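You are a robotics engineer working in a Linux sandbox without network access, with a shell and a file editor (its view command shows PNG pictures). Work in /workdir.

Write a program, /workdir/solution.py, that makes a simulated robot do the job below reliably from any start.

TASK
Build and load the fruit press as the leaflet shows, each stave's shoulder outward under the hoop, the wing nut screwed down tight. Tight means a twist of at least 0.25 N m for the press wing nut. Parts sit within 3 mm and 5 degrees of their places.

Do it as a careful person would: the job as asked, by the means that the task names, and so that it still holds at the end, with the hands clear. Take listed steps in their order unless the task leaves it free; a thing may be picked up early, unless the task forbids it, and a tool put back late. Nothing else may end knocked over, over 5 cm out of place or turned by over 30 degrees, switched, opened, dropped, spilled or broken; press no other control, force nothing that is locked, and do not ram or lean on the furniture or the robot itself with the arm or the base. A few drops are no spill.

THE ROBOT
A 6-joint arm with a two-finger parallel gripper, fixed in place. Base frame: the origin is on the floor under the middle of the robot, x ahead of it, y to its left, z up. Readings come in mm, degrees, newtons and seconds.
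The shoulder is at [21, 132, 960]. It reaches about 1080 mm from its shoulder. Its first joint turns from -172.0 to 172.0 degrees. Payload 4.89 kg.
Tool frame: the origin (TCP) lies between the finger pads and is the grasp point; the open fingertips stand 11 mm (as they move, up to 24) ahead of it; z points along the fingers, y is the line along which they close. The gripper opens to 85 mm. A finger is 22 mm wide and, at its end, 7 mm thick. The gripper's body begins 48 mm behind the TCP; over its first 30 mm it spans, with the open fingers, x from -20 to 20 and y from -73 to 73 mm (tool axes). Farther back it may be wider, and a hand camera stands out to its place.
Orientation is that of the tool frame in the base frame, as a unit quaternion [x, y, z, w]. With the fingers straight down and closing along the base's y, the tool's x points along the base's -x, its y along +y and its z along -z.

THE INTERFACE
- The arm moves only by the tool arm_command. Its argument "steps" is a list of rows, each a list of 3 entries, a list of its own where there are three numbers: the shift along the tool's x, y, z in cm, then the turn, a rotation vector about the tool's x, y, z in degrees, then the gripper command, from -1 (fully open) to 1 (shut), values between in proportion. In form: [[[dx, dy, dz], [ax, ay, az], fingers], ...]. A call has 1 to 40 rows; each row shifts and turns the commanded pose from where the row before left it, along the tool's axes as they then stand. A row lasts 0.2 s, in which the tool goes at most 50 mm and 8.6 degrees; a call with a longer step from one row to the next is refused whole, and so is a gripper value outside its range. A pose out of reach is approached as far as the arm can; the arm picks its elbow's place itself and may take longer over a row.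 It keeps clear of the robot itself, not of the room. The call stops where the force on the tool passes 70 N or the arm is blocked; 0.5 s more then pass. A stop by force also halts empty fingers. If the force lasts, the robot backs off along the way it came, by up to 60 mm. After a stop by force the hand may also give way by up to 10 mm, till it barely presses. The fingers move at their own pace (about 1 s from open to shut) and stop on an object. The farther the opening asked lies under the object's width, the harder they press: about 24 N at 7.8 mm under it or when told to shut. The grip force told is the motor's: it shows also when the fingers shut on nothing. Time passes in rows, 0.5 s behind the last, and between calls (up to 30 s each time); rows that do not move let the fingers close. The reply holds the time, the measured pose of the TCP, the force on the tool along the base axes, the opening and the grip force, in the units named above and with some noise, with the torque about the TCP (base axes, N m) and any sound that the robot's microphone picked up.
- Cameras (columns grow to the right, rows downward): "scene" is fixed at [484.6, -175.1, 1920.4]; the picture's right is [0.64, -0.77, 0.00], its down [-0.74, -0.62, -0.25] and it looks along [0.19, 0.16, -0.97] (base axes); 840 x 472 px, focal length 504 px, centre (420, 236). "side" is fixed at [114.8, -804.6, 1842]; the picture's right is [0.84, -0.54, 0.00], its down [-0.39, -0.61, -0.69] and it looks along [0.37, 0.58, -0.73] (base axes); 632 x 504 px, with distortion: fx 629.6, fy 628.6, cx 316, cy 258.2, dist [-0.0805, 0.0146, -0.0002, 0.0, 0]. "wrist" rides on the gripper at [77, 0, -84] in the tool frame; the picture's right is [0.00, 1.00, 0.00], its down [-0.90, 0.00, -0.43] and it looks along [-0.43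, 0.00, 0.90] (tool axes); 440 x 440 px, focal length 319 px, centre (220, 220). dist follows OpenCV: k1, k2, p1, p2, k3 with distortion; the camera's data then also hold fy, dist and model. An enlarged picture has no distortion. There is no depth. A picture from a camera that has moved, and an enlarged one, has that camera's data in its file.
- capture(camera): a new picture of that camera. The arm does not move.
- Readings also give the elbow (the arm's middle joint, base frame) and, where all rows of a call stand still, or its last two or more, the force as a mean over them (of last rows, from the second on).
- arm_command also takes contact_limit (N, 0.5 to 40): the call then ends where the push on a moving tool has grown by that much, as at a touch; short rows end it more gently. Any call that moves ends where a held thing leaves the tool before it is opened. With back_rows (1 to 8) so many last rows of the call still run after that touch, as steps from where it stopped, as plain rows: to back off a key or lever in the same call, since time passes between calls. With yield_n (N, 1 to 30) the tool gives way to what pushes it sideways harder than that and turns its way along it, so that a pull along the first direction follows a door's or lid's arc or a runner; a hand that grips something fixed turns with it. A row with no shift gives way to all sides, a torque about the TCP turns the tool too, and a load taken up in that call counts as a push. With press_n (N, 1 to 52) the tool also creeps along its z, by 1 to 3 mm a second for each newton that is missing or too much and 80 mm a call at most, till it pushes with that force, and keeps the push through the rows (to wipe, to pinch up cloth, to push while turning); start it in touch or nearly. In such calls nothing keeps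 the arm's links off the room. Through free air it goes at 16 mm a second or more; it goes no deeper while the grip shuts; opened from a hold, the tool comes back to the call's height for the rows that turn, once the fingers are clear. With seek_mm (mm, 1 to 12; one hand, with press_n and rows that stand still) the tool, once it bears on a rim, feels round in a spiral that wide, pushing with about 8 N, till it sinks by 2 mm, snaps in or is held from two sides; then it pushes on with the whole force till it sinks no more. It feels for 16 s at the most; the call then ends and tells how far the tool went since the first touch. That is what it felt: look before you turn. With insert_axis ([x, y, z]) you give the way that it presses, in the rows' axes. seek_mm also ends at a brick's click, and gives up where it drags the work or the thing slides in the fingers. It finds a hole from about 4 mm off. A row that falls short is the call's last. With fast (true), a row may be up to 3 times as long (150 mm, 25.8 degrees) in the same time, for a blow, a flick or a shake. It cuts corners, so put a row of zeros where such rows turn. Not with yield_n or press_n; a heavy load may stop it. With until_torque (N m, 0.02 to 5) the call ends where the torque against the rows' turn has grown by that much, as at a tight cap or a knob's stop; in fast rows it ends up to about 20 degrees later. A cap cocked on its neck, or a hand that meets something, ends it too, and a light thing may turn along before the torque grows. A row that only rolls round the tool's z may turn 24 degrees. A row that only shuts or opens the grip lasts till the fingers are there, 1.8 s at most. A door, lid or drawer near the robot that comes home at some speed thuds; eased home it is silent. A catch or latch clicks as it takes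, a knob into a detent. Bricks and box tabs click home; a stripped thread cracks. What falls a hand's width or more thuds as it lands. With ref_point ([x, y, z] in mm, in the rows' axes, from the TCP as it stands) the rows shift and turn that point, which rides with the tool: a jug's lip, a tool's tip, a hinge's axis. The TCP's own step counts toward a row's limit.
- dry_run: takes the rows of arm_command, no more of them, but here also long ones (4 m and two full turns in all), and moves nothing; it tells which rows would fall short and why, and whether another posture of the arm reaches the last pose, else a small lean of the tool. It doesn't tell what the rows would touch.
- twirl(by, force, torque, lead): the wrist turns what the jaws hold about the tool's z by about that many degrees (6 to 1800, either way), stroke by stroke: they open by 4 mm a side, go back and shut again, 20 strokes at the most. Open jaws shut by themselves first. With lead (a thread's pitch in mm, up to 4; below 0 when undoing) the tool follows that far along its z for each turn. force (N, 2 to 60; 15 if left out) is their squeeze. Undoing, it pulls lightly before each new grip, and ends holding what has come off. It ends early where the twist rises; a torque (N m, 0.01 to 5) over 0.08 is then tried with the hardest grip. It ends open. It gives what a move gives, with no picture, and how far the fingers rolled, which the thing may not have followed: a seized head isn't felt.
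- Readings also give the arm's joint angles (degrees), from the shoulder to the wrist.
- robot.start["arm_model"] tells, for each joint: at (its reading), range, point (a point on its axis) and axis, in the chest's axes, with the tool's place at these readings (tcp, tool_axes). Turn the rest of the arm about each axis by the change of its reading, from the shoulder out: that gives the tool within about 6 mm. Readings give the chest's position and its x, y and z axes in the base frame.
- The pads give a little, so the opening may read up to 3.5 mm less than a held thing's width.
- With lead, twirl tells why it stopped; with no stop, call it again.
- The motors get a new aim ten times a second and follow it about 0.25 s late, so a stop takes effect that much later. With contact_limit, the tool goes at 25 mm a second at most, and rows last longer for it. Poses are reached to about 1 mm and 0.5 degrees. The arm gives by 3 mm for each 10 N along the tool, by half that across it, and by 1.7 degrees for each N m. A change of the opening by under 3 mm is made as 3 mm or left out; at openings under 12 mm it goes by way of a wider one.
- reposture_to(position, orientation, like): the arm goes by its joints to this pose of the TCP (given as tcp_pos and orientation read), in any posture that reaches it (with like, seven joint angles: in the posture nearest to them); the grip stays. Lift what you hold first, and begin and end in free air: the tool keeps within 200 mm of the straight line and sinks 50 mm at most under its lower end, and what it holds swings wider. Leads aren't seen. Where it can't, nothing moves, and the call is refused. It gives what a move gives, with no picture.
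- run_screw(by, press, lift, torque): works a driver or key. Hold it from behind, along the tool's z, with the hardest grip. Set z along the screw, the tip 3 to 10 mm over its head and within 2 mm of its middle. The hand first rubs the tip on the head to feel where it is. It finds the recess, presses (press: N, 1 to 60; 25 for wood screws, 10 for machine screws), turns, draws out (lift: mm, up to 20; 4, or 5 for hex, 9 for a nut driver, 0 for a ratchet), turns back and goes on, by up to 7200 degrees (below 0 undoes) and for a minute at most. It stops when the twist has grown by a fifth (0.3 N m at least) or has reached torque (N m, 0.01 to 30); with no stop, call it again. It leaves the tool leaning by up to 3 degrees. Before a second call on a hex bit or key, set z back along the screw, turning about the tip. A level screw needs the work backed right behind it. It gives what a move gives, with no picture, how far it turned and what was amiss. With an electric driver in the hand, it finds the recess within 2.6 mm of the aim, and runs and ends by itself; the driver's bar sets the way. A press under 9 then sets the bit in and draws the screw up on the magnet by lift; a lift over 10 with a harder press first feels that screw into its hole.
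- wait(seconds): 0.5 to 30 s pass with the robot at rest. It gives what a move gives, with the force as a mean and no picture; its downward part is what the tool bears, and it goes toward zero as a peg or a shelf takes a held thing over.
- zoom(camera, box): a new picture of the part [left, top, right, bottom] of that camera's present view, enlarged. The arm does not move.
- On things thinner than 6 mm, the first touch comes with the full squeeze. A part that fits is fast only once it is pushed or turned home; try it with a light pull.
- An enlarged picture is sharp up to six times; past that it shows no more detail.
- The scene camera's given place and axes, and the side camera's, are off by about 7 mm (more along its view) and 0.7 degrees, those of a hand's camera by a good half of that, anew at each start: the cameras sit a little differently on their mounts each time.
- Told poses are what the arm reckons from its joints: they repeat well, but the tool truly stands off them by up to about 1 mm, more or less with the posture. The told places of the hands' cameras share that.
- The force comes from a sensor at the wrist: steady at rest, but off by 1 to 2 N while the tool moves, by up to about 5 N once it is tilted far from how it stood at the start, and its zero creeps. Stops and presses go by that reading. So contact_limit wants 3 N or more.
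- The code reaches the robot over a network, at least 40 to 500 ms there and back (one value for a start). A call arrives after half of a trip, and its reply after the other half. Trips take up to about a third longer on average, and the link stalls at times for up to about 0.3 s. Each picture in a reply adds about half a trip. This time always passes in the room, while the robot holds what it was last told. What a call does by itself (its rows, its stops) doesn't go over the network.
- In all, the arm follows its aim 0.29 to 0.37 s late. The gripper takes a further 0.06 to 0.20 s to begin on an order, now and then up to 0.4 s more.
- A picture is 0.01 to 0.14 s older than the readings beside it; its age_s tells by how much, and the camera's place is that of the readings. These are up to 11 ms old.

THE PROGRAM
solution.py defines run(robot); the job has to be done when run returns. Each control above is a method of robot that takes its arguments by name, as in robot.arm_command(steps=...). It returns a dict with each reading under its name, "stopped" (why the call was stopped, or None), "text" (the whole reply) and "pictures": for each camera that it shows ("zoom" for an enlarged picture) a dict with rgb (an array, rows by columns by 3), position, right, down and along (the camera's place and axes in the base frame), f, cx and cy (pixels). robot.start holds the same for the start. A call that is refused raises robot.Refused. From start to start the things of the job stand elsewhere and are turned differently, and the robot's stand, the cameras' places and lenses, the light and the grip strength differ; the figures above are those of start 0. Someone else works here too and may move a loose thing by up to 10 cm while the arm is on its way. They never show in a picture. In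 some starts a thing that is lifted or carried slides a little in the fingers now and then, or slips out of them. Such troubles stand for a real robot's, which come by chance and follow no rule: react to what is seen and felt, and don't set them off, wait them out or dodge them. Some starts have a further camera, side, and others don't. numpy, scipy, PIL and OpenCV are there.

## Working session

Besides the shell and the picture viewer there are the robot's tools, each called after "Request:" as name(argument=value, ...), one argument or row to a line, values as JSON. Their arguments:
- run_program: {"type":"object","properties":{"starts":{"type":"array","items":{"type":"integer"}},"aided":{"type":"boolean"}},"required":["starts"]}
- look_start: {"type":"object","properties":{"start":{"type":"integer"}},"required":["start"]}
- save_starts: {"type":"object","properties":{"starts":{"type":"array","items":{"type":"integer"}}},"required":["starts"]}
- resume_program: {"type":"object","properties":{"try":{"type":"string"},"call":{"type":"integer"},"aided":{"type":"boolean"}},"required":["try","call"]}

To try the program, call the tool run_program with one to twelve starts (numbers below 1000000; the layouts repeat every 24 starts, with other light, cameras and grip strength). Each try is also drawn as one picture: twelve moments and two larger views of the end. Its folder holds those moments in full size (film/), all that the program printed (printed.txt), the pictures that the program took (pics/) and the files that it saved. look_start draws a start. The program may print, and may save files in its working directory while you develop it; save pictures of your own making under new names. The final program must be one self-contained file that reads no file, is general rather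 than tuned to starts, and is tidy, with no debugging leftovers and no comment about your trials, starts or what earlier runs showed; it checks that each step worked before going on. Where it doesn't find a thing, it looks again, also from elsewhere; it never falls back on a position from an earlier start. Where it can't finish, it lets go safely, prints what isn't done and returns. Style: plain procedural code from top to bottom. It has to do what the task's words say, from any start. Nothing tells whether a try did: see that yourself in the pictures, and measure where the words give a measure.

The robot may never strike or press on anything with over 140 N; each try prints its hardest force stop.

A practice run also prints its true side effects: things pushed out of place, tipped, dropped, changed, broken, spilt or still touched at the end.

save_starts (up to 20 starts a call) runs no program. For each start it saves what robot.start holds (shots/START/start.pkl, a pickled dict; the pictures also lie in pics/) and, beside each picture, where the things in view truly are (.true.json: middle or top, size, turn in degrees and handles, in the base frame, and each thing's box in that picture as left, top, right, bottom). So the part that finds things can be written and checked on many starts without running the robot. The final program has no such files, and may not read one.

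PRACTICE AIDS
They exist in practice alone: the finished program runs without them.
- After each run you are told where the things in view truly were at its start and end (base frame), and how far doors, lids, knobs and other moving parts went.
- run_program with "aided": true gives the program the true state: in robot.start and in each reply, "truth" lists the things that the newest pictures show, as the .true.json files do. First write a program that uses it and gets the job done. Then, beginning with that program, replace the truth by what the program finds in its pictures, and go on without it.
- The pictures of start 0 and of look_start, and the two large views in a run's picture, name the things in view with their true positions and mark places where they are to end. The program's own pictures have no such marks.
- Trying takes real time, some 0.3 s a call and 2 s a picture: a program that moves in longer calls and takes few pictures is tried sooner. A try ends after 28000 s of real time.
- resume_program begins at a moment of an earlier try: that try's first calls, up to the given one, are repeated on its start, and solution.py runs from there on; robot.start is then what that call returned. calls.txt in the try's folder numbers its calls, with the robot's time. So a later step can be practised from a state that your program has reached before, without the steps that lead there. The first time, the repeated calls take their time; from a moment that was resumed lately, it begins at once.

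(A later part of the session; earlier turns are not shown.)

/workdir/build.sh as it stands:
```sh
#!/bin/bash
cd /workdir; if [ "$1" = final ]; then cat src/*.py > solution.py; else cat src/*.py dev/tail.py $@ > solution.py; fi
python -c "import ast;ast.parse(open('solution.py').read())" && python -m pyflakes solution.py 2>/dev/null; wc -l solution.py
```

```bash
cd /workdir && cat src/i_steps.py
```

```text
# ---------------------------------------------------------------- taking and setting down

def holding(job):
    """Whether the fingers still hold the thing as they took it."""
    if job["held"] and abs(job["width"] - job["held"]["width"]) > max(4.0, job["held"]["width"] / 4):
        job["held"] = None
    return job["held"] is not None


def held_pose(job):
    return job["tool"] @ inverse(job["held"]["grip"])


def measure_held(job, pushed=False):
    """Looks by its ends how far the held thing has sunk or drooped in the fingers, or was turned by a push."""
    start = {"kind": job["held"]["kind"], "pose": held_pose(job)}
    view = take_view(job, middle_of(start), SHAPES[start["kind"]]["radius"] + 15)
    points, normals, image = silhouette_edges(start, view)
    ends = (abs(normals[:, 1]) > 0.4) & (sample(view["clear"], project(view, points)) > 0.9)
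    points, normals = apply(inverse(start["pose"]), points[ends]), normals[ends]
    pads, up = job["tool"] @ pose((0, 0, fingertip(job["width"]) - 8)), way_out(job["tool"])
    pads[:3, 0], pads[:3, 2] = np.cross(up, pads[:3, 1]), -up
    lever, scale = apply(inverse(pads), middle_of(start))[0], scale_at(view, middle_of(start))
    sag, droop = (0.3, 3.0) if pushed else (3.0, -np.copysign(3.0, lever) if abs(lever) > 8 else 0.02)
    slack = 3.0 if start["kind"] != "stave" else 0.8 if pushed else 1.8

    def edges(thing, _):
        return apply(thing["pose"], points), normals, image

    def match(thing):
        falls = find_edges(view, *edges(thing, view), slack * scale, max(2.0, 0.6 * scale))[1]
        return np.mean(np.minimum(falls / 0.15, 1))

    best, most = start, max(0.4, match(start) + 0.2) if len(points) > 3 else 1.0
    for down, about in ((0, 0), (2, 0), (4, 0), (0, 2), (2, 2), (0, -2 if pushed else 4)) if most < 1 else ():
        thing = dict(start, pose=pads @ pose((0, 0, down * sag), pitch=about * droop) @ inverse(pads) @ start["pose"])
        fit(thing, [view], (0.02, 0.02, sag, 0.02, abs(droop), 0.02), (4, 2.5, 1.5, 1), edges, about=pads)
        if match(thing) > most:
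            best, most = thing, match(thing) + 0.05
    job["held"]["grip"] = inverse(best["pose"]) @ job["tool"]


def trimmed(job, goal, point):
    """The goal, shifted by as much as a point that rides with the tool lags behind its aim."""
    return shifted(goal, (apply(job["aim"], point) - apply(job["tool"], point)).clip(-2, 2))


def take(job, thing, plan):
    """Grips a thing after a last look from above it. False where it wasn't there."""
    tool = plan["tool"]
    job["opening"] = plan["opening"]
    if not travel(job, column(job, tool, [80])[0]):
        return False
    view = take_view(job)
    cover([other for other in job["things"] if other is not thing], [view])
    found = best_fit(thing["kind"], [thing["pose"]], [view], (2, 2, 0.1, 0.1, 0.1, 3), (3, 2, 1))
    if found["sights"] > 0.25 and found["score"] < 0.5 * thing["score"]:
        return False
    move(job, column(job, tool, (55, 35)), step=20)
    if move(job, [trimmed(job, tool, np.zeros(3))], step=5, contact_limit=5):
        set_grip(job, 0)
        if abs(job["width"] - plan["width"]) < 4:
            miss = np.r_[(inverse(tool) @ job["tool"])[:3, 3], turn_between(tool, job["tool"])] * (1, 0, 1, 0, 1, 0)
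            job["held"] = dict(plan, grip=nudged(plan["grip"], miss), moves=thing.get("moves", 0) + 1)
            forget(job, thing)
            return True
        set_grip(job, plan["opening"])
    move(job, column(job, job["aim"], (20, 50, 80)), step=20)
    return False


def let_go(job):
    """Opens the fingers a little and draws the hand up; gives the thing as it was left."""
    thing = {"kind": job["held"]["kind"], "pose": held_pose(job), "moves": job["held"]["moves"], "score": 0.5}
    set_grip(job, min(85, job["width"] + RELEASE))
    job["held"] = None
    job["things"].append(thing)
    move(job, column(job, job["aim"], (8, 20, 40, 70, 100)), step=20)
    return thing


def lower(job, goal, entry):
    """Lowers the held thing till it bears. True where that is on the goal, and not on the rim of its entry."""
    tool = goal @ job["held"]["grip"]
    foot = inverse(job["held"]["grip"])[:3, 3]
    over = max(entry + 4, held_pose(job)[2, 3] - goal[2, 3] - 3)
    if move(job, [trimmed(job, shifted(tool, over * UP), foot)], step=5, contact_limit=TOUCH):
        tool = trimmed(job, tool, foot)
        move(job, [shifted(tool, (entry + 3) * UP), shifted(tool, -15 * UP)], step=2, contact_limit=TOUCH)
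    return holding(job) and held_pose(job)[2, 3] - goal[2, 3] < (9.0 if entry != THREAD_LEAD_IN else 3.5)


def waiting_pose(job, goal):
    """Where the held thing is measured before it goes in: over its goal, or a stave out where its foot shows."""
    frame = shifted(goal["pose"], (goal["entry"] + 12) * UP + goal["door"])
    tool = frame @ job["held"]["grip"]
    rise = lowest_safe(job, tool, 4, obstacles(job)) - tool[2, 3] if norm(goal["door"]) else 0
    return shifted(frame, max(0, rise) * UP)


def set_down(job, goal):
    """Carries the held thing to a goal and feels for its seat there. False where it finds none or is lost."""
    frame = goal["pose"]
    if norm(held_pose(job)[:3, 3] - frame[:3, 3]) < 6 and norm(turn_between(held_pose(job), frame)) < 8:
        move(job, [shifted(job["aim"], 4 * UP)])
        return holding(job) and lower(job, frame, 0.0)
    for _ in range(3):
        if carry(job, waiting_pose(job, goal)):
            break
        if holding(job):
            move(job, column(job, job["aim"], [15]), step=10)
        if not holding(job):
            return False
        measure_held(job, True)
    else:
        return False
    for tried, (ahead, aside) in enumerate(FEELERS):
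        if not holding(job):
            break
        measure_held(job, tried > 0)
        along = np.cross((frame @ job["held"]["grip"])[:3, 1], UP)
        if lower(job, shifted(frame, ahead * along + aside * np.cross(UP, along)), goal["entry"]):
            return True
        if holding(job):
            back = waiting_pose(job, goal) @ job["held"]["grip"]
            raised = shifted(job["aim"], max(5, back[2, 3] - job["aim"][2, 3]) * UP)
            move(job, [raised, shifted(back, (raised[2, 3] - back[2, 3]) * UP)], step=10)
    return False


def lower_blind(job):
    """Lowers the hand straight down till what it holds bears on something."""
    move(job, [shifted(job["aim"], (job["table"] + 10 - job["aim"][2, 3]) * UP)], step=5, contact_limit=4)


def put_aside(job):
    """Stands the held thing on a free spot of the table, or failing that lets it go where it bears."""
    thing = {"kind": job["held"]["kind"], "pose": held_pose(job)}
    points = obstacles(job)
    spot = next((spot for attitude in (pose(), thing["pose"]) for spot in free_spots(job, thing, attitude)
                 if room_to_set(job, spot, job["held"], points) > 8), None)
    if not (spot and set_down(job, spot)) and holding(job):
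        lower_blind(job)
    return let_go(job) if holding(job) else None


def drag(job, thing, tool, shift):
    """Presses lightly on a lying thing and draws it over the table."""
    job["opening"] = 0
    travel(job, column(job, tool, [60])[0])
    move(job, column(job, tool, [20]), step=20)
    if not move(job, [shifted(tool, -6 * UP)], step=3, contact_limit=TOUCH):
        move(job, [shifted(job["aim"], shift)], step=4, press_n=6)
        thing["pose"] = shifted(thing["pose"], (job["tool"][:3, 3] - tool[:3, 3]) * (1, 1, 0))
    move(job, column(job, job["aim"], (20, 50, 80)), step=20)


def look_for_fallen(job, name):
    """Looks for a part that has slipped out of the hand, and whether it has upset the press."""
    below = np.r_[job["tool"][:2, 3], job["table"] + 45]
    if job["width"] > 3:
        lower_blind(job)
        set_grip(job, min(85, job["width"] + RELEASE))
    move(job, column(job, job["aim"], (20, 60, 100)), step=20)
    if norm(below - job["press"][:3, 3]) < 150:
        check_press(job)
    inspect(job, below, (-80, 0, 80), 330)
    if short_of(job, [name]):
        survey(job)


def carry_out(job, thing, plan):
    """Takes a thing to the plan's goal and checks it there."""
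    if not take(job, thing, plan):
        return
    goal = plan["goal"]
    if not set_down(job, goal) or goal.get("threaded") and not start_nut(job):
        if not (holding(job) and put_aside(job)):
            look_for_fallen(job, thing["kind"])
    elif not goal.get("threaded"):
        thing = let_go(job)
        if "place" in goal:
            thing.update(place=goal["place"], goal=goal["pose"], pose=goal["pose"])
            check_place(job, thing)


# ---------------------------------------------------------------- checking the press

def press_views(job, height, sides):
    target, views = apply(job["press"], height * UP), []
    for side in sides:
        look_from(job, target, side, 270)
        views.append(take_view(job, target, 110))
    return views


def in_place(job, thing, views):
    """Whether the views show a part at its goal; if they don't, it counts as loose again."""
    name, goal = thing["kind"], thing["goal"]
    cover([other for other in job["things"] if other is not thing], views)
    found = best_fit(name, [goal], views, (0.3, 0.3, 6, 1, 1, 1) if name == "stave" else STACKED, (4, 3, 2, 1.5, 1))
    if found["score"] < 0.75 and name not in ("stave", "hoop"):
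        guesses = [goal @ pose((x, y, 0), yaw) for x in (-5, 5) for y in (-5, 5) for yaw in (-12, 0, 12)]
        found = max(found, best_fit(name, guesses, views, STACKED, (7, 5, 3, 2, 1.5, 1)), key=lambda one: one["score"])
    error = middle_of(found) - apply(goal, SHAPES[name]["middle"])
    thing["check"] = dict(found, pose=inverse(goal) @ found["pose"])
    limit = 2.6 if name in ("stave", "hoop") or thing["moves"] > 3 else 1.8
    if found["sights"] < 0.5 or (found["score"] > (0.2 if name == "hoop" else 0.5) and norm(error[:2]) < limit
                                 and error[2] < 4 and norm(turn_between(goal, found["pose"])) < 3.5):
        return True
    thing.update(found, left=thing.pop("place"))
    return False


def check_place(job, thing):
    """Looks at a part that has just been set in the press."""
    if thing["kind"] != "stave":
        return in_place(job, thing, press_views(job, middle_of(thing)[2] - job["press"][2, 3], (-50, 50)))


def check_press(job):
    """Looks from all round at the parts in the press that nothing lies on."""
    placed = [thing for thing in job["things"] if "place" in thing]
    views = press_views(job, 70, (-140, -45, 45, 140)) if placed else []
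    top = [thing for thing in placed if thing["place"][0] == placed[-1]["place"][0]]
    return all([in_place(job, thing, views) for thing in top])


# ---------------------------------------------------------------- the wing nut

def round_spindle(job, tool, angle):
    """Poses that take the tool round the spindle by an angle, clockwise as seen from above."""
    parts = np.linspace(0, angle, int(abs(angle) / 4.7) + 2)[1:]
    return [job["press"] @ pose(yaw=-part) @ inverse(job["press"]) @ tool for part in parts]


def stroke(job):
    """Presses on the nut and turns it as far as the wrist goes. False where the twist rises first."""
    angle = STROKE_END - posture(job["arm"], job["tool"])["roll"]
    return move(job, round_spindle(job, job["aim"], angle), press_n=6, until_torque=0.15)


def start_nut(job):
    """Turns the held nut on to the thread, and tries with a light pull whether it has caught."""
    for _ in range(3):
        if stroke(job):
            if not move(job, [shifted(job["aim"], 9 * UP)], step=1, contact_limit=11):
                return holding(job)
        elif holding(job):
            move(job, round_spindle(job, job["aim"], STROKE_START - posture(job["arm"], job["tool"])["roll"]))
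        if not (holding(job) and move(job, [shifted(job["aim"], 25 * UP)], step=5, contact_limit=11)
                and set_down(job, job["held"]["goal"])):
            break
    return False


def grip_anew(job):
    """Lets go of the nut, turns back over its wings by half a turn and grips it again."""
    tool = tool_pose((*job["press"][:2, 3], job["tool"][2, 3]), heading(job["tool"][:3, 0]))
    set_grip(job, job["held"]["width"] + 10)
    job["aim"] = job["tool"]
    raised = shifted(job["aim"], 28 * UP)
    move(job, [raised, raised] + round_spindle(job, raised, -180)[::3][:-1] + [shifted(tool, 28 * UP)], step=15, turn=20)
    move(job, [trimmed(job, tool, np.zeros(3))], step=5, contact_limit=TOUCH)
    set_grip(job, 0)


def tighten(job):
    """Turns on degree by degree till the nut bears the twist wanted."""
    for _ in range(20):
        move(job, round_spindle(job, job["aim"], 1.0))
        if job["torque"][2] > TIGHT:
            return True
    return False


def screw_down(job):
    """Screws the started nut down on the blocks, tightens it and lets go. False where it isn't tight."""
    top, tight = job["tool"][2, 3], False
    for _ in range(24):
        if posture(job["arm"], job["tool"])["roll"] > STROKE_END - 90:
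            grip_anew(job)
        tight = holding(job) and not stroke(job) and tighten(job)
        if tight or not holding(job):
            break
    down = top - job["tool"][2, 3]
    set_grip(job, job["width"] + 14)
    job["held"], job["aim"] = None, job["tool"]
    move(job, column(job, job["aim"], (10, 30, 60)), step=20)
    return tight and down > 6


# ---------------------------------------------------------------- the leaflet's steps

def leaflet_steps():
    """Each step's words, its kind of part, how deep the parts sink in, and their places in the press's frame."""
    pile = BUNDLE_HEIGHT + BOARD_HEIGHT
    return [
        ("the pulp bundles", "pulp bundle", POCKET_DEPTH, [pose(29.5 * direction(yaw), yaw) for yaw in (90, 270)]),
        ("the boards", "board", 0, [pose(31 * direction(yaw) + BUNDLE_HEIGHT * UP, yaw) for yaw in (90, 270)]),
        ("the staves", "stave", POCKET_DEPTH, [pose(POCKET_RADIUS * direction(yaw), yaw) for yaw in range(18, 360, 36)]),
        ("the hoop", "hoop", 25, [pose(SHOULDER * UP, 90)]),
        ("the lower blocks", "block", 0, [pose((side * BLOCK_OFFSET, 0, pile), 90) for side in (1, -1)]),
        ("the upper blocks", "block", 0, [pose((0, side * BLOCK_OFFSET, pile + BLOCK_SIDE)) for side in (1, -1)]),
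        ("the wing nut", "wing nut", THREAD_LEAD_IN, [pose((SPINDLE_TOP - THREAD_LEAD_IN) * UP)]),
    ]


def open_goals(job, step):
    """The goals for the places of a step that are still empty."""
    words, name, entry, places = step
    filled = [thing["place"][1] for thing in job["things"] if thing.get("place", [None])[0] == words]
    goals = []
    for index, place in enumerate(places):
        if index in filled:
            continue
        frame, turns = job["press"] @ place, [0]
        goal = make_goal(frame, 0.5, entry=entry, place=(words, index))
        if name == "stave":
            before, after = ((index + side) % len(places) in filled for side in (-1, 1))
            goal.update(cost=1.5 - 0.7 * (before or after), facing=0.4 * (before - after) * frame[:3, 1],
                        door=30 * frame[:3, 0])
        elif name == "wing nut":
            tool = frame @ tool_pose((0, 0, 0))
            turn = posture(job["arm"], tool)["roll"] - STROKE_START
            turns = [turn, turn + 180]
            goal.update(cost=5, facing=-5 * (pose(yaw=turn) @ tool)[:3, 0], threaded=True)
        elif name in ("hoop", "block"):
            turns = [0, 180]
        goals += [dict(goal, pose=frame @ pose(yaw=turn)) for turn in turns]
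    return goals


def plan_aside(job, thing, *ignored):
    """A plan that stands a thing on a free spot, or else lays it there as it lies now."""
    plan = plan_move(job, thing, free_spots(job, thing, pose()), *ignored)
    if not plan and thing["pose"][2, 2] < 0.99:
        spots = free_spots(job, thing, thing["pose"])
        for spot in spots:
            spot["cost"] += 4 * spot["pose"][:3, 2] @ direction(heading(spot["pose"][:3, 3])) + 4
        plan = plan_move(job, thing, spots, *ignored)
    return plan


def in_the_way(job, plan, others):
    """Those of the others that leave the hand no room to carry out a plan."""
    return [other for other in others if room_to_take(job, plan, points_of(other))[0] <= 2.5
            or room_to_set(job, plan["goal"], plan, points_of(other)) <= LEAST_GAP]


def make_way(job, thing, goals, depth=0):
    """A thing to set aside, with its plan: the one that can't be put in as it stands, or one in its way."""
    others = [other for other in job["things"] if is_loose(other) and other is not thing]
    wish = plan_move(job, thing, goals, *others)
    crowded = wish and any(room_to_set(job, wish["goal"], wish, points_of(other)) <= LEAST_GAP for other in others)
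    if not (crowded or wish and thing.get("moves", 0) > 1) and (plan := plan_aside(job, thing)):
        return thing, plan
    wish = wish or plan_aside(job, thing, *others)
    for other in in_the_way(job, wish, others) if wish and depth < 2 else ():
        if study(job, other) and (found := make_way(job, other, [], depth + 1))[1]:
            return found
    return thing, None


def next_part(job, name):
    """The loose part of a kind to take next: the one nearest to the press that hasn't given trouble."""
    def order(thing):
        return not in_press(job, thing), thing.get("tries", 0), norm(middle_of(thing) - job["press"][:3, 3])
    return min((thing for thing in job["things"] if thing["kind"] == name and is_loose(thing)), key=order, default=None)


def clear_round_press(job):
    """Sets aside those parts that the hand could not take once the basket stands."""
    basket = np.vstack([apply(job["press"] @ place, SHAPES[name]["surface"])
                        for _, name, _, places in leaflet_steps()[:4] for place in places])
    for _ in range(6):
        hemmed = [thing for thing in job["things"] if thing["kind"] in ("block", "wing nut") and not any(
            room_to_take(job, grip, basket)[0] > 5 for grip in grips_for(job, thing) if grip["cost"] < 3)]
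        hemmed = [thing for thing in hemmed if norm(middle_of(thing) - job["press"][:3, 3]) < 200]
        if hemmed and study(job, hemmed[0]):
            thing, plan = make_way(job, hemmed[0], [])
            if not plan:
                return
            carry_out(job, thing, plan)


def do_step(job, step):
    """Fills the places of one step. False where it had to give up."""
    name, surveys = step[1], 0
    if name == "stave":
        clear_round_press(job)
    for _ in range(20 + 4 * len(step[3])):
        goals = open_goals(job, step)
        if not goals:
            if name != "stave" or check_press(job):
                return True
            continue
        thing = next_part(job, name)
        if not thing:
            surveys += 1
            if surveys > 4:
                return False
            survey(job, (0, 40, -40)[surveys % 3])
            continue
        if not study(job, thing):
            continue
        thing["tries"] = thing.get("tries", 0) + 1
        for goal in goals:
            goal["cost"] += norm(goal["pose"][:3, 3] - thing["pose"][:3, 3]) / (5 if in_press(job, thing) else 200)
        goals = sorted(goals, key=lambda goal: goal["cost"]) if thing["pose"][2, 2] > 0.95 else []
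        plan = plan_move(job, thing, goals)
        if not plan and "left" in thing and norm(thing["pose"][:3, 3] - thing["goal"][:3, 3]) < 3:
            thing["place"] = thing["left"]
        elif not plan and (thing["tries"] > 1 or next_part(job, name) is thing):
            thing, plan = make_way(job, thing, goals)
            if not plan and is_known(job, thing) and (way := plan_drag(job, thing)):
                drag(job, thing, *way)
        if plan:
            carry_out(job, thing, plan)
        if job["held"]:
            return screw_down(job)
        if thing.get("tries", 0) > 3 and is_loose(thing):
            forget(job, thing)
    return False


def begin(robot):
    job = {"robot": robot, "arm": measure_arm(robot.start), "opening": 85.0, "cast": np.zeros(2),
           "things": [], "held": None, "chance": np.random.default_rng(0)}
    take_reading(job, robot.start)
    job["aim"] = job["tool"]
    return job


def run(robot):
    job = begin(robot)
    if not any((base := find_base(job, robot.start["tcp_pos"][2], turn)) and calibrate(job, base) for turn in (0, 25)):
        print("Not done: the press was not found.")
        return
    survey(job)
    if short_of(job, GRIPS):
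        survey(job, 40)
    steps = leaflet_steps()
    while steps and do_step(job, steps[0]):
        del steps[0]
    move(job, column(job, job["aim"], [80]))
    print("Not done: " + ", ".join(step[0] for step in steps) + "." if steps else "The press is built and tight.")
```

```bash
cd /workdir && cat dev/tail.py dev/x_drop.py dev/rs.py dev/x_drag.py lf lg; ls; ls runs 2>/dev/null | tail -30; cat dev/mock.py dev/find0.py
```

```text
# ======================= development wrapper =======================
import pickle as _pk, time as _time, copy as _copy
np.set_printoptions(suppress=True, precision=1, linewidth=200)
_P = {'depth': 0}
class _Proxy:
    def __init__(s, robot): s._r = robot; s.start = robot.start; s.Refused = robot.Refused; s.n = 0; s.t = 0; s.truth = robot.start.get('truth'); s.log = open('calls.log', 'w')
    def __getattr__(s, name):
        def call(**kw):
            r = getattr(s._r, name)(**kw); s.n += 1; s.t = r.get('time_s') or s.t
            if 'truth' in r: s.truth = r['truth']
            known = ('text','truth','pictures','stopped','chest axes','chest position','elbow','joint angles','orientation','time_s','tcp_pos','ft_force','wrist_torque','grip_width','finger_force',"joints allow a turn about the tool's z of",'taken')
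            a = {k: (len(v) if k == 'steps' else v) for k, v in kw.items()}
            st = (r.get('stopped') or '').replace('the force on the tool changed by as much as was asked', 'TOUCH').replace("; the commanded pose now lies on the row's line, as far along as the tool got", '')
            ex = {k: v for k, v in r.items() if k not in known and k != 'mean force' and 'times; it has' not in k and not k.startswith('stopped in')} or ''
            s.log.write('#%d %s %s t%s p%s F%s T%s w%s/%s %s %s\n' % (s.n, name[:4], a, r.get('time_s'), r.get('tcp_pos'), r.get('ft_force'), r.get('wrist_torque'), r.get('grip_width'), r.get('finger_force'), st, ex)); s.log.flush()
            if ex or (st and 'TOUCH' not in st and 'torque grew' not in st): _log('!!', st, ex, r.get('tcp_pos'), 'w', r.get('grip_width'))
            return r
        return call
def _log(*a):
    if 'p' in _P: _P['f'].write('#%d t%d ' % (_P['p'].n, _P['p'].t) + ' '.join(str(x) for x in a) + '\n'); _P['f'].flush()
def _e(T): return '%s%s' % (T[:3, 3], Rotation.from_matrix(T[:3, :3]).as_euler('ZYX', degrees=True))
def _t(t): return t and '%s %s s%.2f f%.2f v%.1f' % (t['kind'], _e(t['pose']), t.get('score', -1), t.get('fill', -1), t.get('sights', -1))
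def _state(job): return _copy.deepcopy({k: v for k, v in job.items() if k != 'robot'})
def _wrap(name, after):
    f = globals().get(name)
    if not f: return
    def g(job, *a, **k):
        before = _copy.deepcopy(job['held']) if isinstance(job, dict) and 'held' in job else None
        n = len(job.get('things', [])); t0 = _time.process_time()
        r = f(job, *a, **k); _P['dt'] = _time.process_time() - t0; after(job, r, before, *a); return r
    globals()[name] = g
def _view(job, v, b, *a):
    p = _P['p']; v['n'] = p.n
    _pk.dump({**{k: v[k] for k in ('told','camera','f','rgb','tool','width','centre','n')}, 'truth': p.truth, 'job': {k: x for k, x in _state(job).items() if k != 'bare' or 'bare' not in _P}}, open('v%04d.pkl' % p.n, 'wb'))
    if 'bare' in job: _P['bare'] = 1
_wrap('take_view', _view)
_wrap('calibrate', lambda job, r, b, base: _log('calibrate', r, _t(base), job['mount']))
_wrap('survey', lambda job, r, b, *a: _log('survey %.0fs' % _P['dt'], 'short', short_of(job, SHAPES), ' '.join('%s%d' % (t['kind'][:2], 100 * t.get('score', 0)) for t in job['things'] if 'place' not in t)))
_wrap('inspect', lambda job, r, b, place, *a: _log('inspect %.0fs' % _P['dt'], place[:2].round(), [v['n'] for v in r], ' '.join('%s%d' % (t['kind'][:2], 100 * t.get('score', 0)) for t in sorted(job['things'], key=lambda t: norm(middle_of(t) - place)) if is_loose(t) and norm(middle_of(t) - place) < 170), 'short', short_of(job, SHAPES)))
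def _plan(p): return 'grip %s w%.0f o%.0f c%.1f -> %s' % (_e(p['grip']), p['width'], p['opening'], p['total'], p['goal'].get('place', (0, _e(p['goal']['pose'])))[1])
_wrap('take', lambda job, r, b, t, p: _log('TAKE', r, _t(t), _plan(p), 'w', job['width']))
def _held(job, r, b, *a):
    d = b['grip'] @ inverse(job['held']['grip']); k = SHAPES[b['kind']]
    tr = [t for t in _P['p'].truth or [] if norm(np.array(t['centre']) - apply(held_pose(job), k['middle'])) < 20]
    big = norm(d[:3, 3]) > 2 or norm(turn_between(np.eye(4), d)) > 2 
    _log('  held', b['kind'][:2], _e(d), 'w', job['width'], 'err', *(tr and (apply(inverse(held_pose(job)), tr[0]['centre']) - k['middle'], tr[0]['tilt'], round(np.degrees(np.arccos(min(1, held_pose(job)[2, 2]))))) or ()), 'SLID' if big else '')
_wrap('measure_held', _held)
_wrap('lower', lambda job, r, b, goal, *a: _log('  lower', r, job['held'] and (inverse(goal) @ held_pose(job))[:3, 3]))
_wrap('carry', lambda job, r, b, *a: _log('  carry', r, '%.1fs' % _P['dt'], job['tool'][:3, 3].round()))
_wrap('make_way', lambda job, r, b, *a: _log('make_way %.0fs' % _P['dt'], _t(r[0]), bool(r[1])))
_wrap('do_step', lambda job, r, b, step: (_log('STEP', step[0], r), _pk.dump(_state(job), open('state_%04d.pkl' % _P['p'].n, 'wb'))))
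_wrap('in_place', lambda job, r, b, t, v: _log('  CHECK', r, _t(t['check'])))
_wrap('tighten', lambda job, r, b: _log('  tighten', r, job['tool'][2, 3].round(1), job['torque'].tolist()))
_wrap('stroke', lambda job, r, b: _P['f'].write('[%.1f %.2f]' % (job['tool'][2, 3], job['torque'][2])))
for _n in ('start_nut', 'screw_down', 'look_for_fallen', 'check_press', 'put_aside', 'drag'):
    _wrap(_n, lambda job, r, b, *a, _n=_n: _log(' ', _n, r if not isinstance(r, dict) else _t(r), *[_t(x) for x in a if isinstance(x, dict) and 'kind' in x and 'pose' in x]))
_run = run
def run(robot):
    _P['f'] = open('log.txt', 'w'); _P['p'] = _Proxy(robot)
    try: (globals().get('_test') or _run)(_P['p'])
    finally: _log('END cpu %.0f' % _time.process_time())
_R = np.random.default_rng(int(_time.time())); _D = {'p': {'stave': 0.35, 'pulp bundle': 0.4, 'board': 0.4, 'block': 0.4, 'hoop': 0.6, 'wing nut': 0.6}}
_move0 = move
def move(job, path, step=45.0, turn=8.0, **o):
    h = job['held']
    if h and step == 21 and not o and not h.get('rolled'):
        h['rolled'] = 1
        if h['moves'] == 1 and not _D.get(h['kind'] + 'last') and _R.random() < _D['p'][h['kind']] and len(path) > 5:
            _D[h['kind'] + 'last'] = 1
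            k = int(_R.integers(3, min(len(path), 24)))
            if not _move0(job, path[:k], step): return False
            job['opening'] = min(85, job['width'] + 14)
            _move0(job, path[k:k + 2] or path[-1:], step)
            set_grip(job, job['opening']); set_grip(job, 0); job['aim'] = job['tool']
            _log('!! INJECT', h['kind'], job['tool'][:3, 3].round(), 'foot', round(held_pose(job)[2, 3] - job['table']), 'r', round(norm((job['tool'] - job['press'])[:2, 3])), 'w', job['width'])
            return False
        _D[h['kind'] + 'last'] = 0
    return _move0(job, path, step, turn, **o)
def _resume(robot, run, n):
    import glob
    d = glob.glob('/workdir/runs/%s*' % run)[0]
    job = _pk.load(open(d + '/v%04d.pkl' % n, 'rb'))['job']; job['robot'] = robot
    if 'bare' not in job: job['bare'] = _pk.load(open(sorted(glob.glob(d + '/state_*.pkl'))[0], 'rb'))['bare']
    return job
exec(open('/workdir/dev/rs.py').read())
def _test(robot):
    job = _resume(robot, '018_start26', 324)
    for k in range(2):
        t = next_part(job, 'stave')
        t0 = _time.process_time(); p = plan_drag(job, t); _log('drag', _time.process_time() - t0, p and (_e(p[0]), p[1]))
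        if p: drag(job, t, *p)
        _log(_t(t)); study(job, t); _log(_t(t))
#!/bin/bash
# troubles only
for r in "$@"; do echo "== $r"; /workdir/lg $r 'CHECK False|TAKE F|make|STEP.*False|!!|fallen|aside|drag|SLID|nut False|tighten|surv|lower F|carry F' 170 | sed -e 's/^\[.*\]#/#/' -e 's/; the commanded pose.*measured one//' -e 's/ grip \[.*//' -e 's/ ba[0-9]* sp0//'; done
#!/bin/bash
# compact log view: lg RUN [grep pattern]
sed -e 's/  */ /g' -e 's/\[ /[/g' -e 's/ \]/]/g' -e 's/short \[\]//' -e 's/ f-*[01]\.[0-9]* v-*[0-9.]*//g' -e 's/array//g' -e 's/ t[0-9]* / /' /workdir/runs/$1*/log.txt | grep -E "${2:-.}" | cut -c1-${3:-190}
build.sh
data
dev
lf
lg
lib0.py
m0.png
m1.png
mont.py
pics
runs
shots
solution.py
src
start0
010_start26
010_start27
010_start28
010_start29
010_start30
010_start31
010_start32
010_start33
010_start34
010_start35
011_start25
012_start25
013_start25
014_start25
015_start24
015_start26
015_start27
016_start24
016_start27
017_start26
017_start29
018_start26
018_start28
018_start29
019_start26
020_start26
021_start30
021_start31
022_start30
022_start31
# planning-only dry test on saved layouts
from load import *
exec(source()); G=globals()
S={}
def move(job,path,step=45.0,turn=8.0,**o):
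    stops=[job['aim']]
    for g in path:
        a=stops[-1]; n=int(np.ceil(max(norm(g[:3,3]-a[:3,3])/step,norm(turn_between(a,g))/turn,1)))
        stops+=[blend(a,g,(k+1)/n) for k in range(n)]
    S['rows']+=len(stops)
    pts=obstacles(job,*S.get('ign',[])); w=job['width'] if job['held'] else job['opening']
    for a,b in zip(stops,stops[1:]):
        if not reachable(job['arm'],b,0): S['warn'].append('unreach %s %s'%(S['ph'],b[:3,3].round()))
        if abs(posture(job['arm'],a)['roll']-posture(job['arm'],b)['roll'])>60: S['warn'].append('rolljump %s'%S['ph'])
        for f in (blend(a,b,.5),b):
            c=clearance(job,f,w,around(pts,f[:3,3],450),job['held']); S['gap'][S['ph']]=min(S['gap'].get(S['ph'],99),c)
            if c<0.3 and S['ph']=='carry': S['warn'].append((job['held']['kind'],round(c,1),len(stops),[i for i,x in enumerate(stops) if x is b][0],(a[:3,3]-job['press'][:3,3]).round(),(b[:3,3]-job['press'][:3,3]).round(),round(norm(turn_between(a,b)))))
            if job['held'] and S['ph']=='carry':
                S['hs'].append(apply(f@inverse(job['held']['grip']),SHAPES[job['held']['kind']]['corners'])[:,2].min()-job['table'])
    job['aim']=job['tool']=stops[-1]; return True
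def set_grip(job,o): job['opening']=o; job['width']=o or S['w']
def study(job,t):
    S['ph']='look'
    for side in (-50,50): look_from(job,middle_of(t),side,280)
    return True
def take(job,thing,plan):
    tool=plan['tool']; job['opening']=plan['opening']; S['ph']='go'
    travel(job,column(job,tool,[80])[0]); job['width']=plan['opening']; S['ph']='down'; S['ign']=[thing]
    move(job,column(job,tool,(55,35))+[tool],step=20); S['w']=plan['width']; set_grip(job,0); S['ign']=[]
    job['held']=dict(plan,moves=thing.get('moves',0)+1); forget(job,thing)
    S['log'].append('%s%s'%(thing['kind'][:2],'' if 'place' in plan['goal'] else '*ASIDE*')); return True
_carry=carry
def carry(job,goal):
    S['ph']='carry'; S['hs']=[]; t=time.time(); n=S['rows']; S['tr']=0
    r=_carry(job,goal); h=np.array(S['hs']); S['log'][-1]+='(%d/%d r%d g%.0f%s)'%(np.median(h),h.max(),S['rows']-n,S['gap'].pop('carry'),' TRAVEL' if S['tr'] else ''); S['ph']='set'; return r
_travel=travel
def travel(job,g): S['tr']=1; return _travel(job,g)
def measure_held(job,*a): pass
def lower(job,goal,entry): job['aim']=job['tool']=goal@job['held']['grip']; return True
_lg=let_go
def let_go(job):
    S['ph']='leave'; r=_lg(job); return r
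def check_place(job,t):
    S['ph']='look'
    if t['kind']!='stave':
        for side in (-50,50): look_from(job,middle_of(t),side,270)
def check_press(job):
    S['ph']='look'
    for side in (-140,-45,45,140): look_from(job,apply(job['press'],70*UP),side,270)
    return True
def start_nut(job): return True
def screw_down(job): return True
def survey(job,*a): S['log'].append('SURVEY')
st=pickle.load(open('/workdir/runs/015_start26/state_0144.pkl','rb'))
for s in [int(a) for a in sys.argv[1:]]:
    job=pickle.load(open('job%d.pkl'%s,'rb')); t0=time.time()
    job['things']=[t for t in job['things'] if t['pose'][2,2]>.99]
    job.update(arm=st['arm'],held=None,opening=85,width=85,press=job['base']@pose(42*UP)); job['aim']=job['tool']=tool_pose((600,0,1200))
    S.update(rows=0,warn=[],gap={},log=[])
    res=[int(do_step(job,step)) for step in leaflet_steps()]
    print(s,res,'%.0fs'%(time.time()-t0),'rows',S['rows'],{k:round(float(v),1) for k,v in S['gap'].items()},S['warn'][:4],'\n   ',' '.join(S['log']),flush=True)
from load import *
exec(source()); G=globals()
_settle=settle; LOG=[]
def settle(job,name,guess,views):
    r=_settle(job,name,guess,views); LOG.append((name,r['pose'][2,2]>.99,r)); return r
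for s in [int(a) for a in sys.argv[1:]] or range(24,36):
    job,V=start(s,G); V=V[:11]; t0=time.time(); LOG.clear()
    job['arm']={'axis':np.array([60,0,960.])}; job['chance']=np.random.default_rng(1); job['things']=[{'kind':'base','pose':job['base']},{'kind':'spindle','pose':job['base']@pose((0,0,42))}]
    low=np.array([400,-800,job['table']]); high=np.array([1150,750,job['table']+110])
    map_table(job,V,low,high); find_things(job,V,low+2*UP,high,8); [judge(t,V) for t in job['things'] if t['kind']=='leaflet']
    T=truth_things(V,G); out=[]
    for t in job['things'][2:]:
        c=[q for q in T if q['kind']==t['kind']]; e=''
        if c:
            q=min(c,key=lambda q:norm(q['pose'][:3,3]-t['pose'][:3,3])); d=norm(q['pose'][:2,3]-t['pose'][:2,3]); a=wrapped(heading(t['pose'][:3,0])-heading(q['pose'][:3,0]),180 if t['kind']=='block' else 360)
            if d<20: T=[x for x in T if x is not q]; e='(%.0f,%.0f,%.0f;%.0f)'%(*(t['pose'][:3,3]-q['pose'][:3,3]),a) if d>3 or abs(a)>8 else ''
            elif t['kind']!='block': e='GHOST%s'%t['pose'][:3,3].round()
        out.append('%s%d%s%s'%(t['kind'][:2],t['score']*100,e,' TILT' if t['pose'][2,2]<.99 else ''))
    print(s,'%.0fs'%(time.time()-t0),len(LOG),' '.join(out),'MISSED' if T else '',[(t['kind'],t['pose'][:2,3]) for t in T])
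    pickle.dump(job,open('job%d.pkl'%s,'wb'))
    acc=[id(t) for t in job['things']]
    if short_of(job,SHAPES): print('SHORT',short_of(job,SHAPES))
    print('     rej',sorted(['%d%s%s'%(r['score']*100,n[:2],'' if u else '*') for n,u,r in LOG if id(r) not in acc and r['score']>.35])[::-1])
if len(sys.argv)==2:
    show([overlay(v,job['things'],G,1) for v in V],4)
```

```bash
cd /workdir && ./build.sh && cd dev && sed -i 's/def settle(job,name,guess,views):/def settle(job,name,guess,views,*a):/; s/r=_settle(job,name,guess,views);/r=_settle(job,name,guess,views,*a);/' find0.py && cp job24.pkl job24.bak && cp job25.pkl job25.bak && cp job26.pkl job26.bak && timeout 550 python find0.py 24 25 26 2>&1 | cut -c1-400
```

```text
1753 solution.py
24 26s 33 le63 ra80 bo90 pu88 pu94 bo93 st96 st65(2,1,0;9) st89 st89 st90 st92 st89 st90 st91 st89 bl91 bl87 bl90 bl83 wi90 ho74  []
     rej ['43pu', '42bo', '41bo', '39pu']
25 15s 32 le68 ra80 bo96 bo96 pu93 pu93 st93 st87 st83 st92 st85 st89 st88 st92 st91 st91 bl90 bl91 bl89 bl89 wi91 ho72  []
     rej ['55bo', '49bo', '49bl', '35pu']
26 24s 31 le77 ra82 bo96 bo93 pu88 pu89 st86 st90 st92 st93 st94 st89 st77 st93 st85 st81 bl91 bl93 bl91 bl90 wi91 ho75  []
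     rej ['48pu', '48bo', '45bo', '43bl', '41bo']
```

```bash
cd /workdir && sed -i "s/'pulp bundle': 0.4/'pulp bundle': 0.0/" dev/x_drop.py && ./build.sh dev/x_drop.py
```

```text
1770 solution.py
```

Request:
run_program(
  starts=[32,33,34],
  aided=true,
)

```text
start 32: the program ran to its end; ended at 1038 s after 435 calls; force stops 0; side effects: none; picture: runs/023_start32/film.png
truly, at the start (base frame, mm): oak stave middle [606.0, 322.0, 792.0], turned 74.0 degrees; oak stave middle [591.0, 142.0, 792.0], turned 156.0 degrees; oak stave middle [838.0, 28.0, 792.0], turned 179.0 degrees; oak stave middle [609.0, 59.0, 792.0], turned -22.0 degrees; oak stave middle [951.0, -82.0, 792.0], turned 116.0 degrees; oak stave middle [1013.0, 248.0, 792.0], turned 17.0 degrees; oak stave middle [608.0, 259.0, 792.0], turned 78.0 degrees; oak stave middle [739.0, 37.0, 792.0], turned -12.0 degrees; oak stave middle [861.0, 368.0, 792.0], turned -151.0 degrees; oak stave middle [777.0, -254.0, 792.0], turned 33.0 degrees; pulp bundle middle [926.0, 17.0, 771.0], turned 173.0 degrees; half-moon board middle [945.0, 184.0, 747.0], turned 3.0 degrees; pulp bundle middle [699.0, 94.0, 771.0], turned -93.0 degrees; half-moon board middle [678.0, 356.0, 747.0], turned 163.0 degrees; press block middle [914.0, -146.0, 751.0], turned 166.0 degrees; press block middle [663.0, -360.0, 751.0], turned -32.0 degrees
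truly, at the end (base frame, mm): oak stave middle [606.0, 322.0, 792.0], turned 74.0 degrees; oak stave middle [591.0, 142.0, 792.0], turned 156.0 degrees; oak stave middle [842.0, 18.0, 793.0], turned -165.0 degrees; oak stave middle [609.0, 59.0, 792.0], turned -22.0 degrees; oak stave middle [951.0, -82.0, 792.0], turned 116.0 degrees; oak stave middle [1013.0, 248.0, 792.0], turned 17.0 degrees; oak stave middle [608.0, 259.0, 792.0], turned 78.0 degrees; oak stave middle [677.0, 13.0, 747.0], turned 25.0 degrees; oak stave middle [861.0, 368.0, 792.0], turned -151.0 degrees; oak stave middle [777.0, -254.0, 792.0], turned 33.0 degrees; pulp bundle middle [761.0, -70.0, 813.0], turned 90.0 degrees; half-moon board middle [760.0, -69.0, 851.0], turned 90.0 degrees; pulp bundle middle [761.0, -129.0, 813.0], turned -89.0 degrees; half-moon board middle [794.0, 57.0, 762.0], turned 91.0 degrees; press block middle [914.0, -146.0, 751.0], turned 166.0 degrees; press block middle [663.0, -360.0, 751.0], turned -32.0 degrees
Not done: the boards, the staves, the hoop, the lower blocks, the upper blocks, the wing nut.

start 33: the program ran to its end; ended at 2260 s after 749 calls; force stops 0; side effects: none; picture: runs/023_start33/film.png
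truly, at the start (base frame, mm): oak stave middle [889.0, 62.0, 792.0], turned -167.0 degrees; oak stave middle [921.0, 443.0, 792.0], turned 165.0 degrees; oak stave middle [642.0, 364.0, 792.0], turned -138.0 degrees; oak stave middle [801.0, 57.0, 792.0], turned -98.0 degrees; oak stave middle [833.0, 432.0, 792.0], turned -79.0 degrees; oak stave middle [918.0, 155.0, 792.0], turned -52.0 degrees; oak stave middle [743.0, 87.0, 792.0], turned -52.0 degrees; oak stave middle [921.0, 300.0, 792.0], turned -136.0 degrees; oak stave middle [609.0, -69.0, 792.0], turned -94.0 degrees; oak stave middle [907.0, 19.0, 792.0], turned 71.0 degrees; pulp bundle middle [629.0, 89.0, 771.0], turned -7.0 degrees; half-moon board middle [647.0, 287.0, 747.0], turned -73.0 degrees; pulp bundle middle [621.0, 190.0, 771.0], turned -85.0 degrees; half-moon board middle [715.0, 445.0, 747.0], turned 99.0 degrees; press block middle [847.0, -200.0, 751.0], turned 120.0 degrees; press block middle [586.0, -203.0, 751.0], turned -113.0 degrees
truly, at the end (base frame, mm): oak stave middle [760.0, 14.0, 834.0], turned 90.0 degrees; oak stave middle [699.0, -70.0, 834.0], turned -162.0 degrees; oak stave middle [699.0, -30.0, 834.0], turned 162.0 degrees; oak stave middle [797.0, 2.0, 834.0], turned 54.0 degrees; oak stave middle [723.0, -102.0, 834.0], turned -126.0 degrees; oak stave middle [760.0, -114.0, 834.0], turned -90.0 degrees; oak stave middle [821.0, -30.0, 835.0], turned 18.0 degrees; oak stave middle [722.0, 1.0, 834.0], turned 126.0 degrees; oak stave middle [821.0, -70.0, 834.0], turned -18.0 degrees; oak stave middle [797.0, -102.0, 834.0], turned -54.0 degrees; pulp bundle middle [761.0, -21.0, 813.0], turned 90.0 degrees; half-moon board middle [760.0, -19.0,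 851.0], turned 90.0 degrees; pulp bundle middle [760.0, -79.0, 813.0], turned -90.0 degrees; half-moon board middle [759.0, -81.0, 851.0], turned -90.0 degrees; press block middle [781.0, -50.0, 869.0], turned 90.0 degrees; press block middle [738.0, -49.0, 869.0], turned 90.0 degrees
solution.py:1733: UserWarning: Gimbal lock detected. Setting third angle to zero since it is not possible to uniquely determine all angles.
  _wrap('take', lambda job, r, b, t, p: _log('TAKE', r, _t(t), _plan(p), 'w', job['width']))
The press is built and tight.

start 34: the program ran to its end; ended at 1971 s after 790 calls; force stops 0; side effects: fp nut on the floor; picture: runs/023_start34/film.png
truly, at the start (base frame, mm): oak stave middle [846.0, 494.0, 792.0], turned 25.0 degrees; oak stave middle [893.0, 431.0, 792.0], turned -163.0 degrees; oak stave middle [801.0, 211.0, 792.0], turned -21.0 degrees; oak stave middle [792.0, 495.0, 792.0], turned 99.0 degrees; oak stave middle [769.0, 148.0, 792.0], turned -13.0 degrees; oak stave middle [770.0, 450.0, 792.0], turned -153.0 degrees; oak stave middle [789.0, 390.0, 792.0], turned 57.0 degrees; oak stave middle [789.0, 279.0, 792.0], turned 107.0 degrees; oak stave middle [1004.0, 394.0, 792.0], turned 157.0 degrees; oak stave middle [962.0, 296.0, 792.0], turned -178.0 degrees; pulp bundle middle [669.0, 28.0, 771.0], turned -2.0 degrees; half-moon board middle [701.0, 339.0, 747.0], turned 81.0 degrees; pulp bundle middle [713.0, 226.0, 771.0], turned 12.0 degrees; half-moon board middle [666.0, 464.0, 747.0], turned 120.0 degrees; press block middle [752.0, -179.0, 751.0], turned 99.0 degrees; press block middle [941.0, -93.0, 751.0], turned 177.0 degrees
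truly, at the end (base frame, mm): oak stave middle [810.0, -64.0, 835.0], turned -90.0 degrees; oak stave middle [848.0, -52.0, 834.0], turned -54.0 degrees; oak stave middle [848.0, 52.0, 835.0], turned 54.0 degrees; oak stave middle [773.0, -51.0, 835.0], turned -126.0 degrees; oak stave middle [810.0, 64.0, 834.0], turned 90.0 degrees; oak stave middle [773.0, 52.0, 834.0], turned 126.0 degrees; oak stave middle [871.0, -19.0, 835.0], turned -18.0 degrees; oak stave middle [871.0, 20.0, 835.0], turned 18.0 degrees; oak stave middle [751.0, -19.0, 835.0], turned -162.0 degrees; oak stave middle [750.0, 19.0, 835.0], turned 162.0 degrees; pulp bundle middle [811.0, -30.0, 813.0], turned -91.0 degrees; half-moon board middle [811.0, 31.0, 851.0], turned 91.0 degrees; pulp bundle middle [811.0, 29.0, 813.0], turned 89.0 degrees; half-moon board middle [810.0, -31.0, 851.0], turned -90.0 degrees; press block middle [789.0, 0.0, 869.0], turned 90.0 degrees; press block middle [810.0, 20.0, 891.0], turned 180.0 degrees
Not done: the wing nut.
```

```bash
cd /workdir && ./lg 023_start32 . 200 | sed -n 1,200p | cut -c1-200 | head -90
```

```text
#23 calibrate True base [760.4 -99.1 741.4][-0.1 -0. 0.] s0.67 [1.9 0.3 -2.1 -0.4 0.3 0.2]
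#47 survey 33s short ['pulp bundle'] ba66 sp0 le73 ra83 bo91 bo51 bo94 pu92 st90 st94 st90 st86 st79 st90 st90 st89 st93 st92 bl92 bl84 bl82 bl83 wi84 ho58
#71 survey 22s short ['pulp bundle'] ba66 sp0 le73 ra83 bo95 bo53 bo89 pu93 st91 st93 st88 st92 st89 st92 st92 st90 st82 st93 bl90 bl87 bl90 bl81 wi83 ho58
#75 inspect 1s [925. 18.] [73, 75] pu90 st93 st90 bl85 bo94 short ['pulp bundle']
#80 TAKE True pulp bundle [925.2 18. 741.4][173.2 -0. 0.] s0.91 grip [-0.3 -25. 67.3][-90. 15. 180.] w40 o62 c5.6 -> 0 w 40.0
#82 carry True 2.2s [786. -70. 878.]
#83 held pu [0. 0. -0.][0. 0. -0.] w 40.0 err [-0.7 -0.4 0.1] 0 0 
#85 lower True [0.9 0.2 -0.4]
#91 CHECK True pulp bundle [0.6 -0.2 -0.1][-0. 0.7 0.3] s0.90
#115 survey 20s short ['pulp bundle'] ba66 sp0 le73 ra83 bo95 bo52 bo90 st91 st92 st91 st93 st87 st93 st89 st89 st84 st92 bl89 bl88 bl94 bl83 wi84 ho57
#139 survey 20s short ['pulp bundle'] ba66 sp0 le73 ra83 bo94 bo58 bo96 st92 st93 st80 st86 st82 st89 st85 st85 st95 st89 bl86 bl89 bl84 bl84 wi86 ho58
#163 survey 18s short ['pulp bundle'] ba66 sp0 le73 ra83 bo92 bo50 bo93 st87 st95 st88 st81 st84 st94 st91 st86 st94 st91 bl90 bl86 bl82 bl87 wi82 ho59
#187 survey 20s  ba66 sp0 le73 ra83 bo96 bo64 bo86 st92 st90 st87 st93 st88 st92 st92 st88 st85 st92 bl89 bl88 bl89 bl86 wi81 ho61 pu92
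#191 inspect 2s [700. 95.] [189, 191] pu89 bo64 st83 st85 st92 st84 
#196 TAKE True pulp bundle [699.5 94.6 741.4][-92.5 0. -0.] s0.89 grip [-0.3 -25. 67.3][-90. 15. 180.] w40 o62 c6.7 -> 1 w 40.0
#198 carry True 0.9s [735. -128. 878.]
#199 held pu [0. -3.9 -3.6][-0. -0. -4.2] w 38.3 err [0.4 1.8 -0.2] 3 4 SLID
#201 lower True [0.3 0.6 0.4]
#207 CHECK False pulp bundle [0.6 2.5 0.9][4.3 -0.4 -0.1] s0.54
#211 inspect 1s [763. -129.] [209, 211] pu87 st88 wi88 bl86 st83 
#216 TAKE True pulp bundle [762.8 -128.5 784.3][-86.1 0.6 -0.1] s0.88 grip [-0.3 -25. 67.3][90. -15. 180.] w40 o49 c13.4 -> 1 w 39.2
#219 lower True [-0.5 0.4 1.3]
#225 CHECK True pulp bundle [1.1 0.2 0.8][1.5 -0.8 -0.4] s0.72
#225 STEP the pulp bundles True
#233 inspect 3s [701. 97.] [227, 229, 231, 233] st84 st92 st85 st90 
#237 inspect 1s [946. 185.] [235, 237] bo92 st88 
#242 TAKE True board [945.4 185.5 741.4][2.7 0. 0.] s0.93 grip [-0.7 -24.9 25.8][90. -15. 180.] w43 o65 c6.4 -> 0 w 43.2
#244 carry True 1.7s [785. -69. 884.]
#245 held bo [0. 0. 0.][-0. 0. 0.] w 43.2 err [-0.2 -0.4 -1.5] 0 0 
#247 lower True [0.2 0. 0.2]
#253 CHECK True board [0.3 -0.1 -0.8][-0.2 0.6 0.7] s0.81
#257 inspect 1s [679. 356.] [255, 257] bo94 st90 st88 
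#262 TAKE True board [678. 356.6 741.4][162.7 -0. 0.] s0.95 grip [-0.7 -24.9 25.8][-90. 15. 180.] w43 o65 c8.9 -> 1 w 43.2
#263 !! stopped in row 11: the held thing left the tool; the commanded pose is now the measured one [710.4, 286.1, 802.2] w 5.9
#264 carry False 1.4s [710. 286. 802.]
#271 inspect 1s [710. 286.] [267, 269, 271] bo97 st90 st93 
#271 look_for_fallen None
#275 inspect 1s [705. 283.] [273, 275] bo96 st87 st89 
#280 TAKE True board [704.4 283.3 741.4][177.4 -0. -0.] s0.96 grip [-0.7 -24.9 25.8][-90. 15. -180.] w43 o65 c8.6 -> 1 w 43.5
#284 !! INJECT board [741. 64. 891.] foot 124 r 164 w 0.0
#284 carry False 1.3s [741. 64. 891.]
#291 inspect 4s [741. 64.] [287, 289, 291] bo53 st92 st89 st93 st83 
#291 look_for_fallen None
#295 inspect 1s [793. 59.] [293, 295] bo59 st93 st87 
#302 TAKE False board [791.3 59.7 741.4][91. 0. -0.] s0.59 grip [-2.1 34. 26.1][90. 15. 180.] w40 o49 c13.4 -> 1 w 49.7
#306 inspect 2s [791. 60.] [304, 306] bo68 st95 st84 
#314 inspect 4s [794. 57.] [308, 310, 312, 314] st82 st75 short ['board']
#338 survey 17s  ba66 sp0 le73 ra83 st91 st90 st89 st92 st92 st87 st91 st81 st91 bl89 bl85 bl89 bl86 wi83 ho59 st88 bo63
#346 inspect 4s [794. 58.] [340, 342, 344, 346] st80 st75 short ['board']
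#370 survey 18s  ba66 sp0 le73 ra83 st94 st94 st84 st88 st93 st83 st87 st93 st86 bl88 bl90 bl82 bl83 wi87 ho58 st88 bo68
#378 inspect 4s [794. 57.] [372, 374, 376, 378] st81 st76 short ['board']
#402 survey 16s  ba66 sp0 le73 ra83 st88 st96 st87 st82 st94 st90 st87 st91 st92 bl92 bl86 bl82 bl85 wi82 ho56 st91 bo80
#410 inspect 4s [794. 57.] [404, 406, 408, 410] st83 st74 short ['board']
#434 survey 20s short ['board'] ba66 sp0 le73 ra83 st90 st93 st90 st93 st91 st86 st90 st81 st90 bl89 bl89 bl92 bl79 wi81 ho62 st88
#434 STEP the boards False
#435 END cpu 262
```

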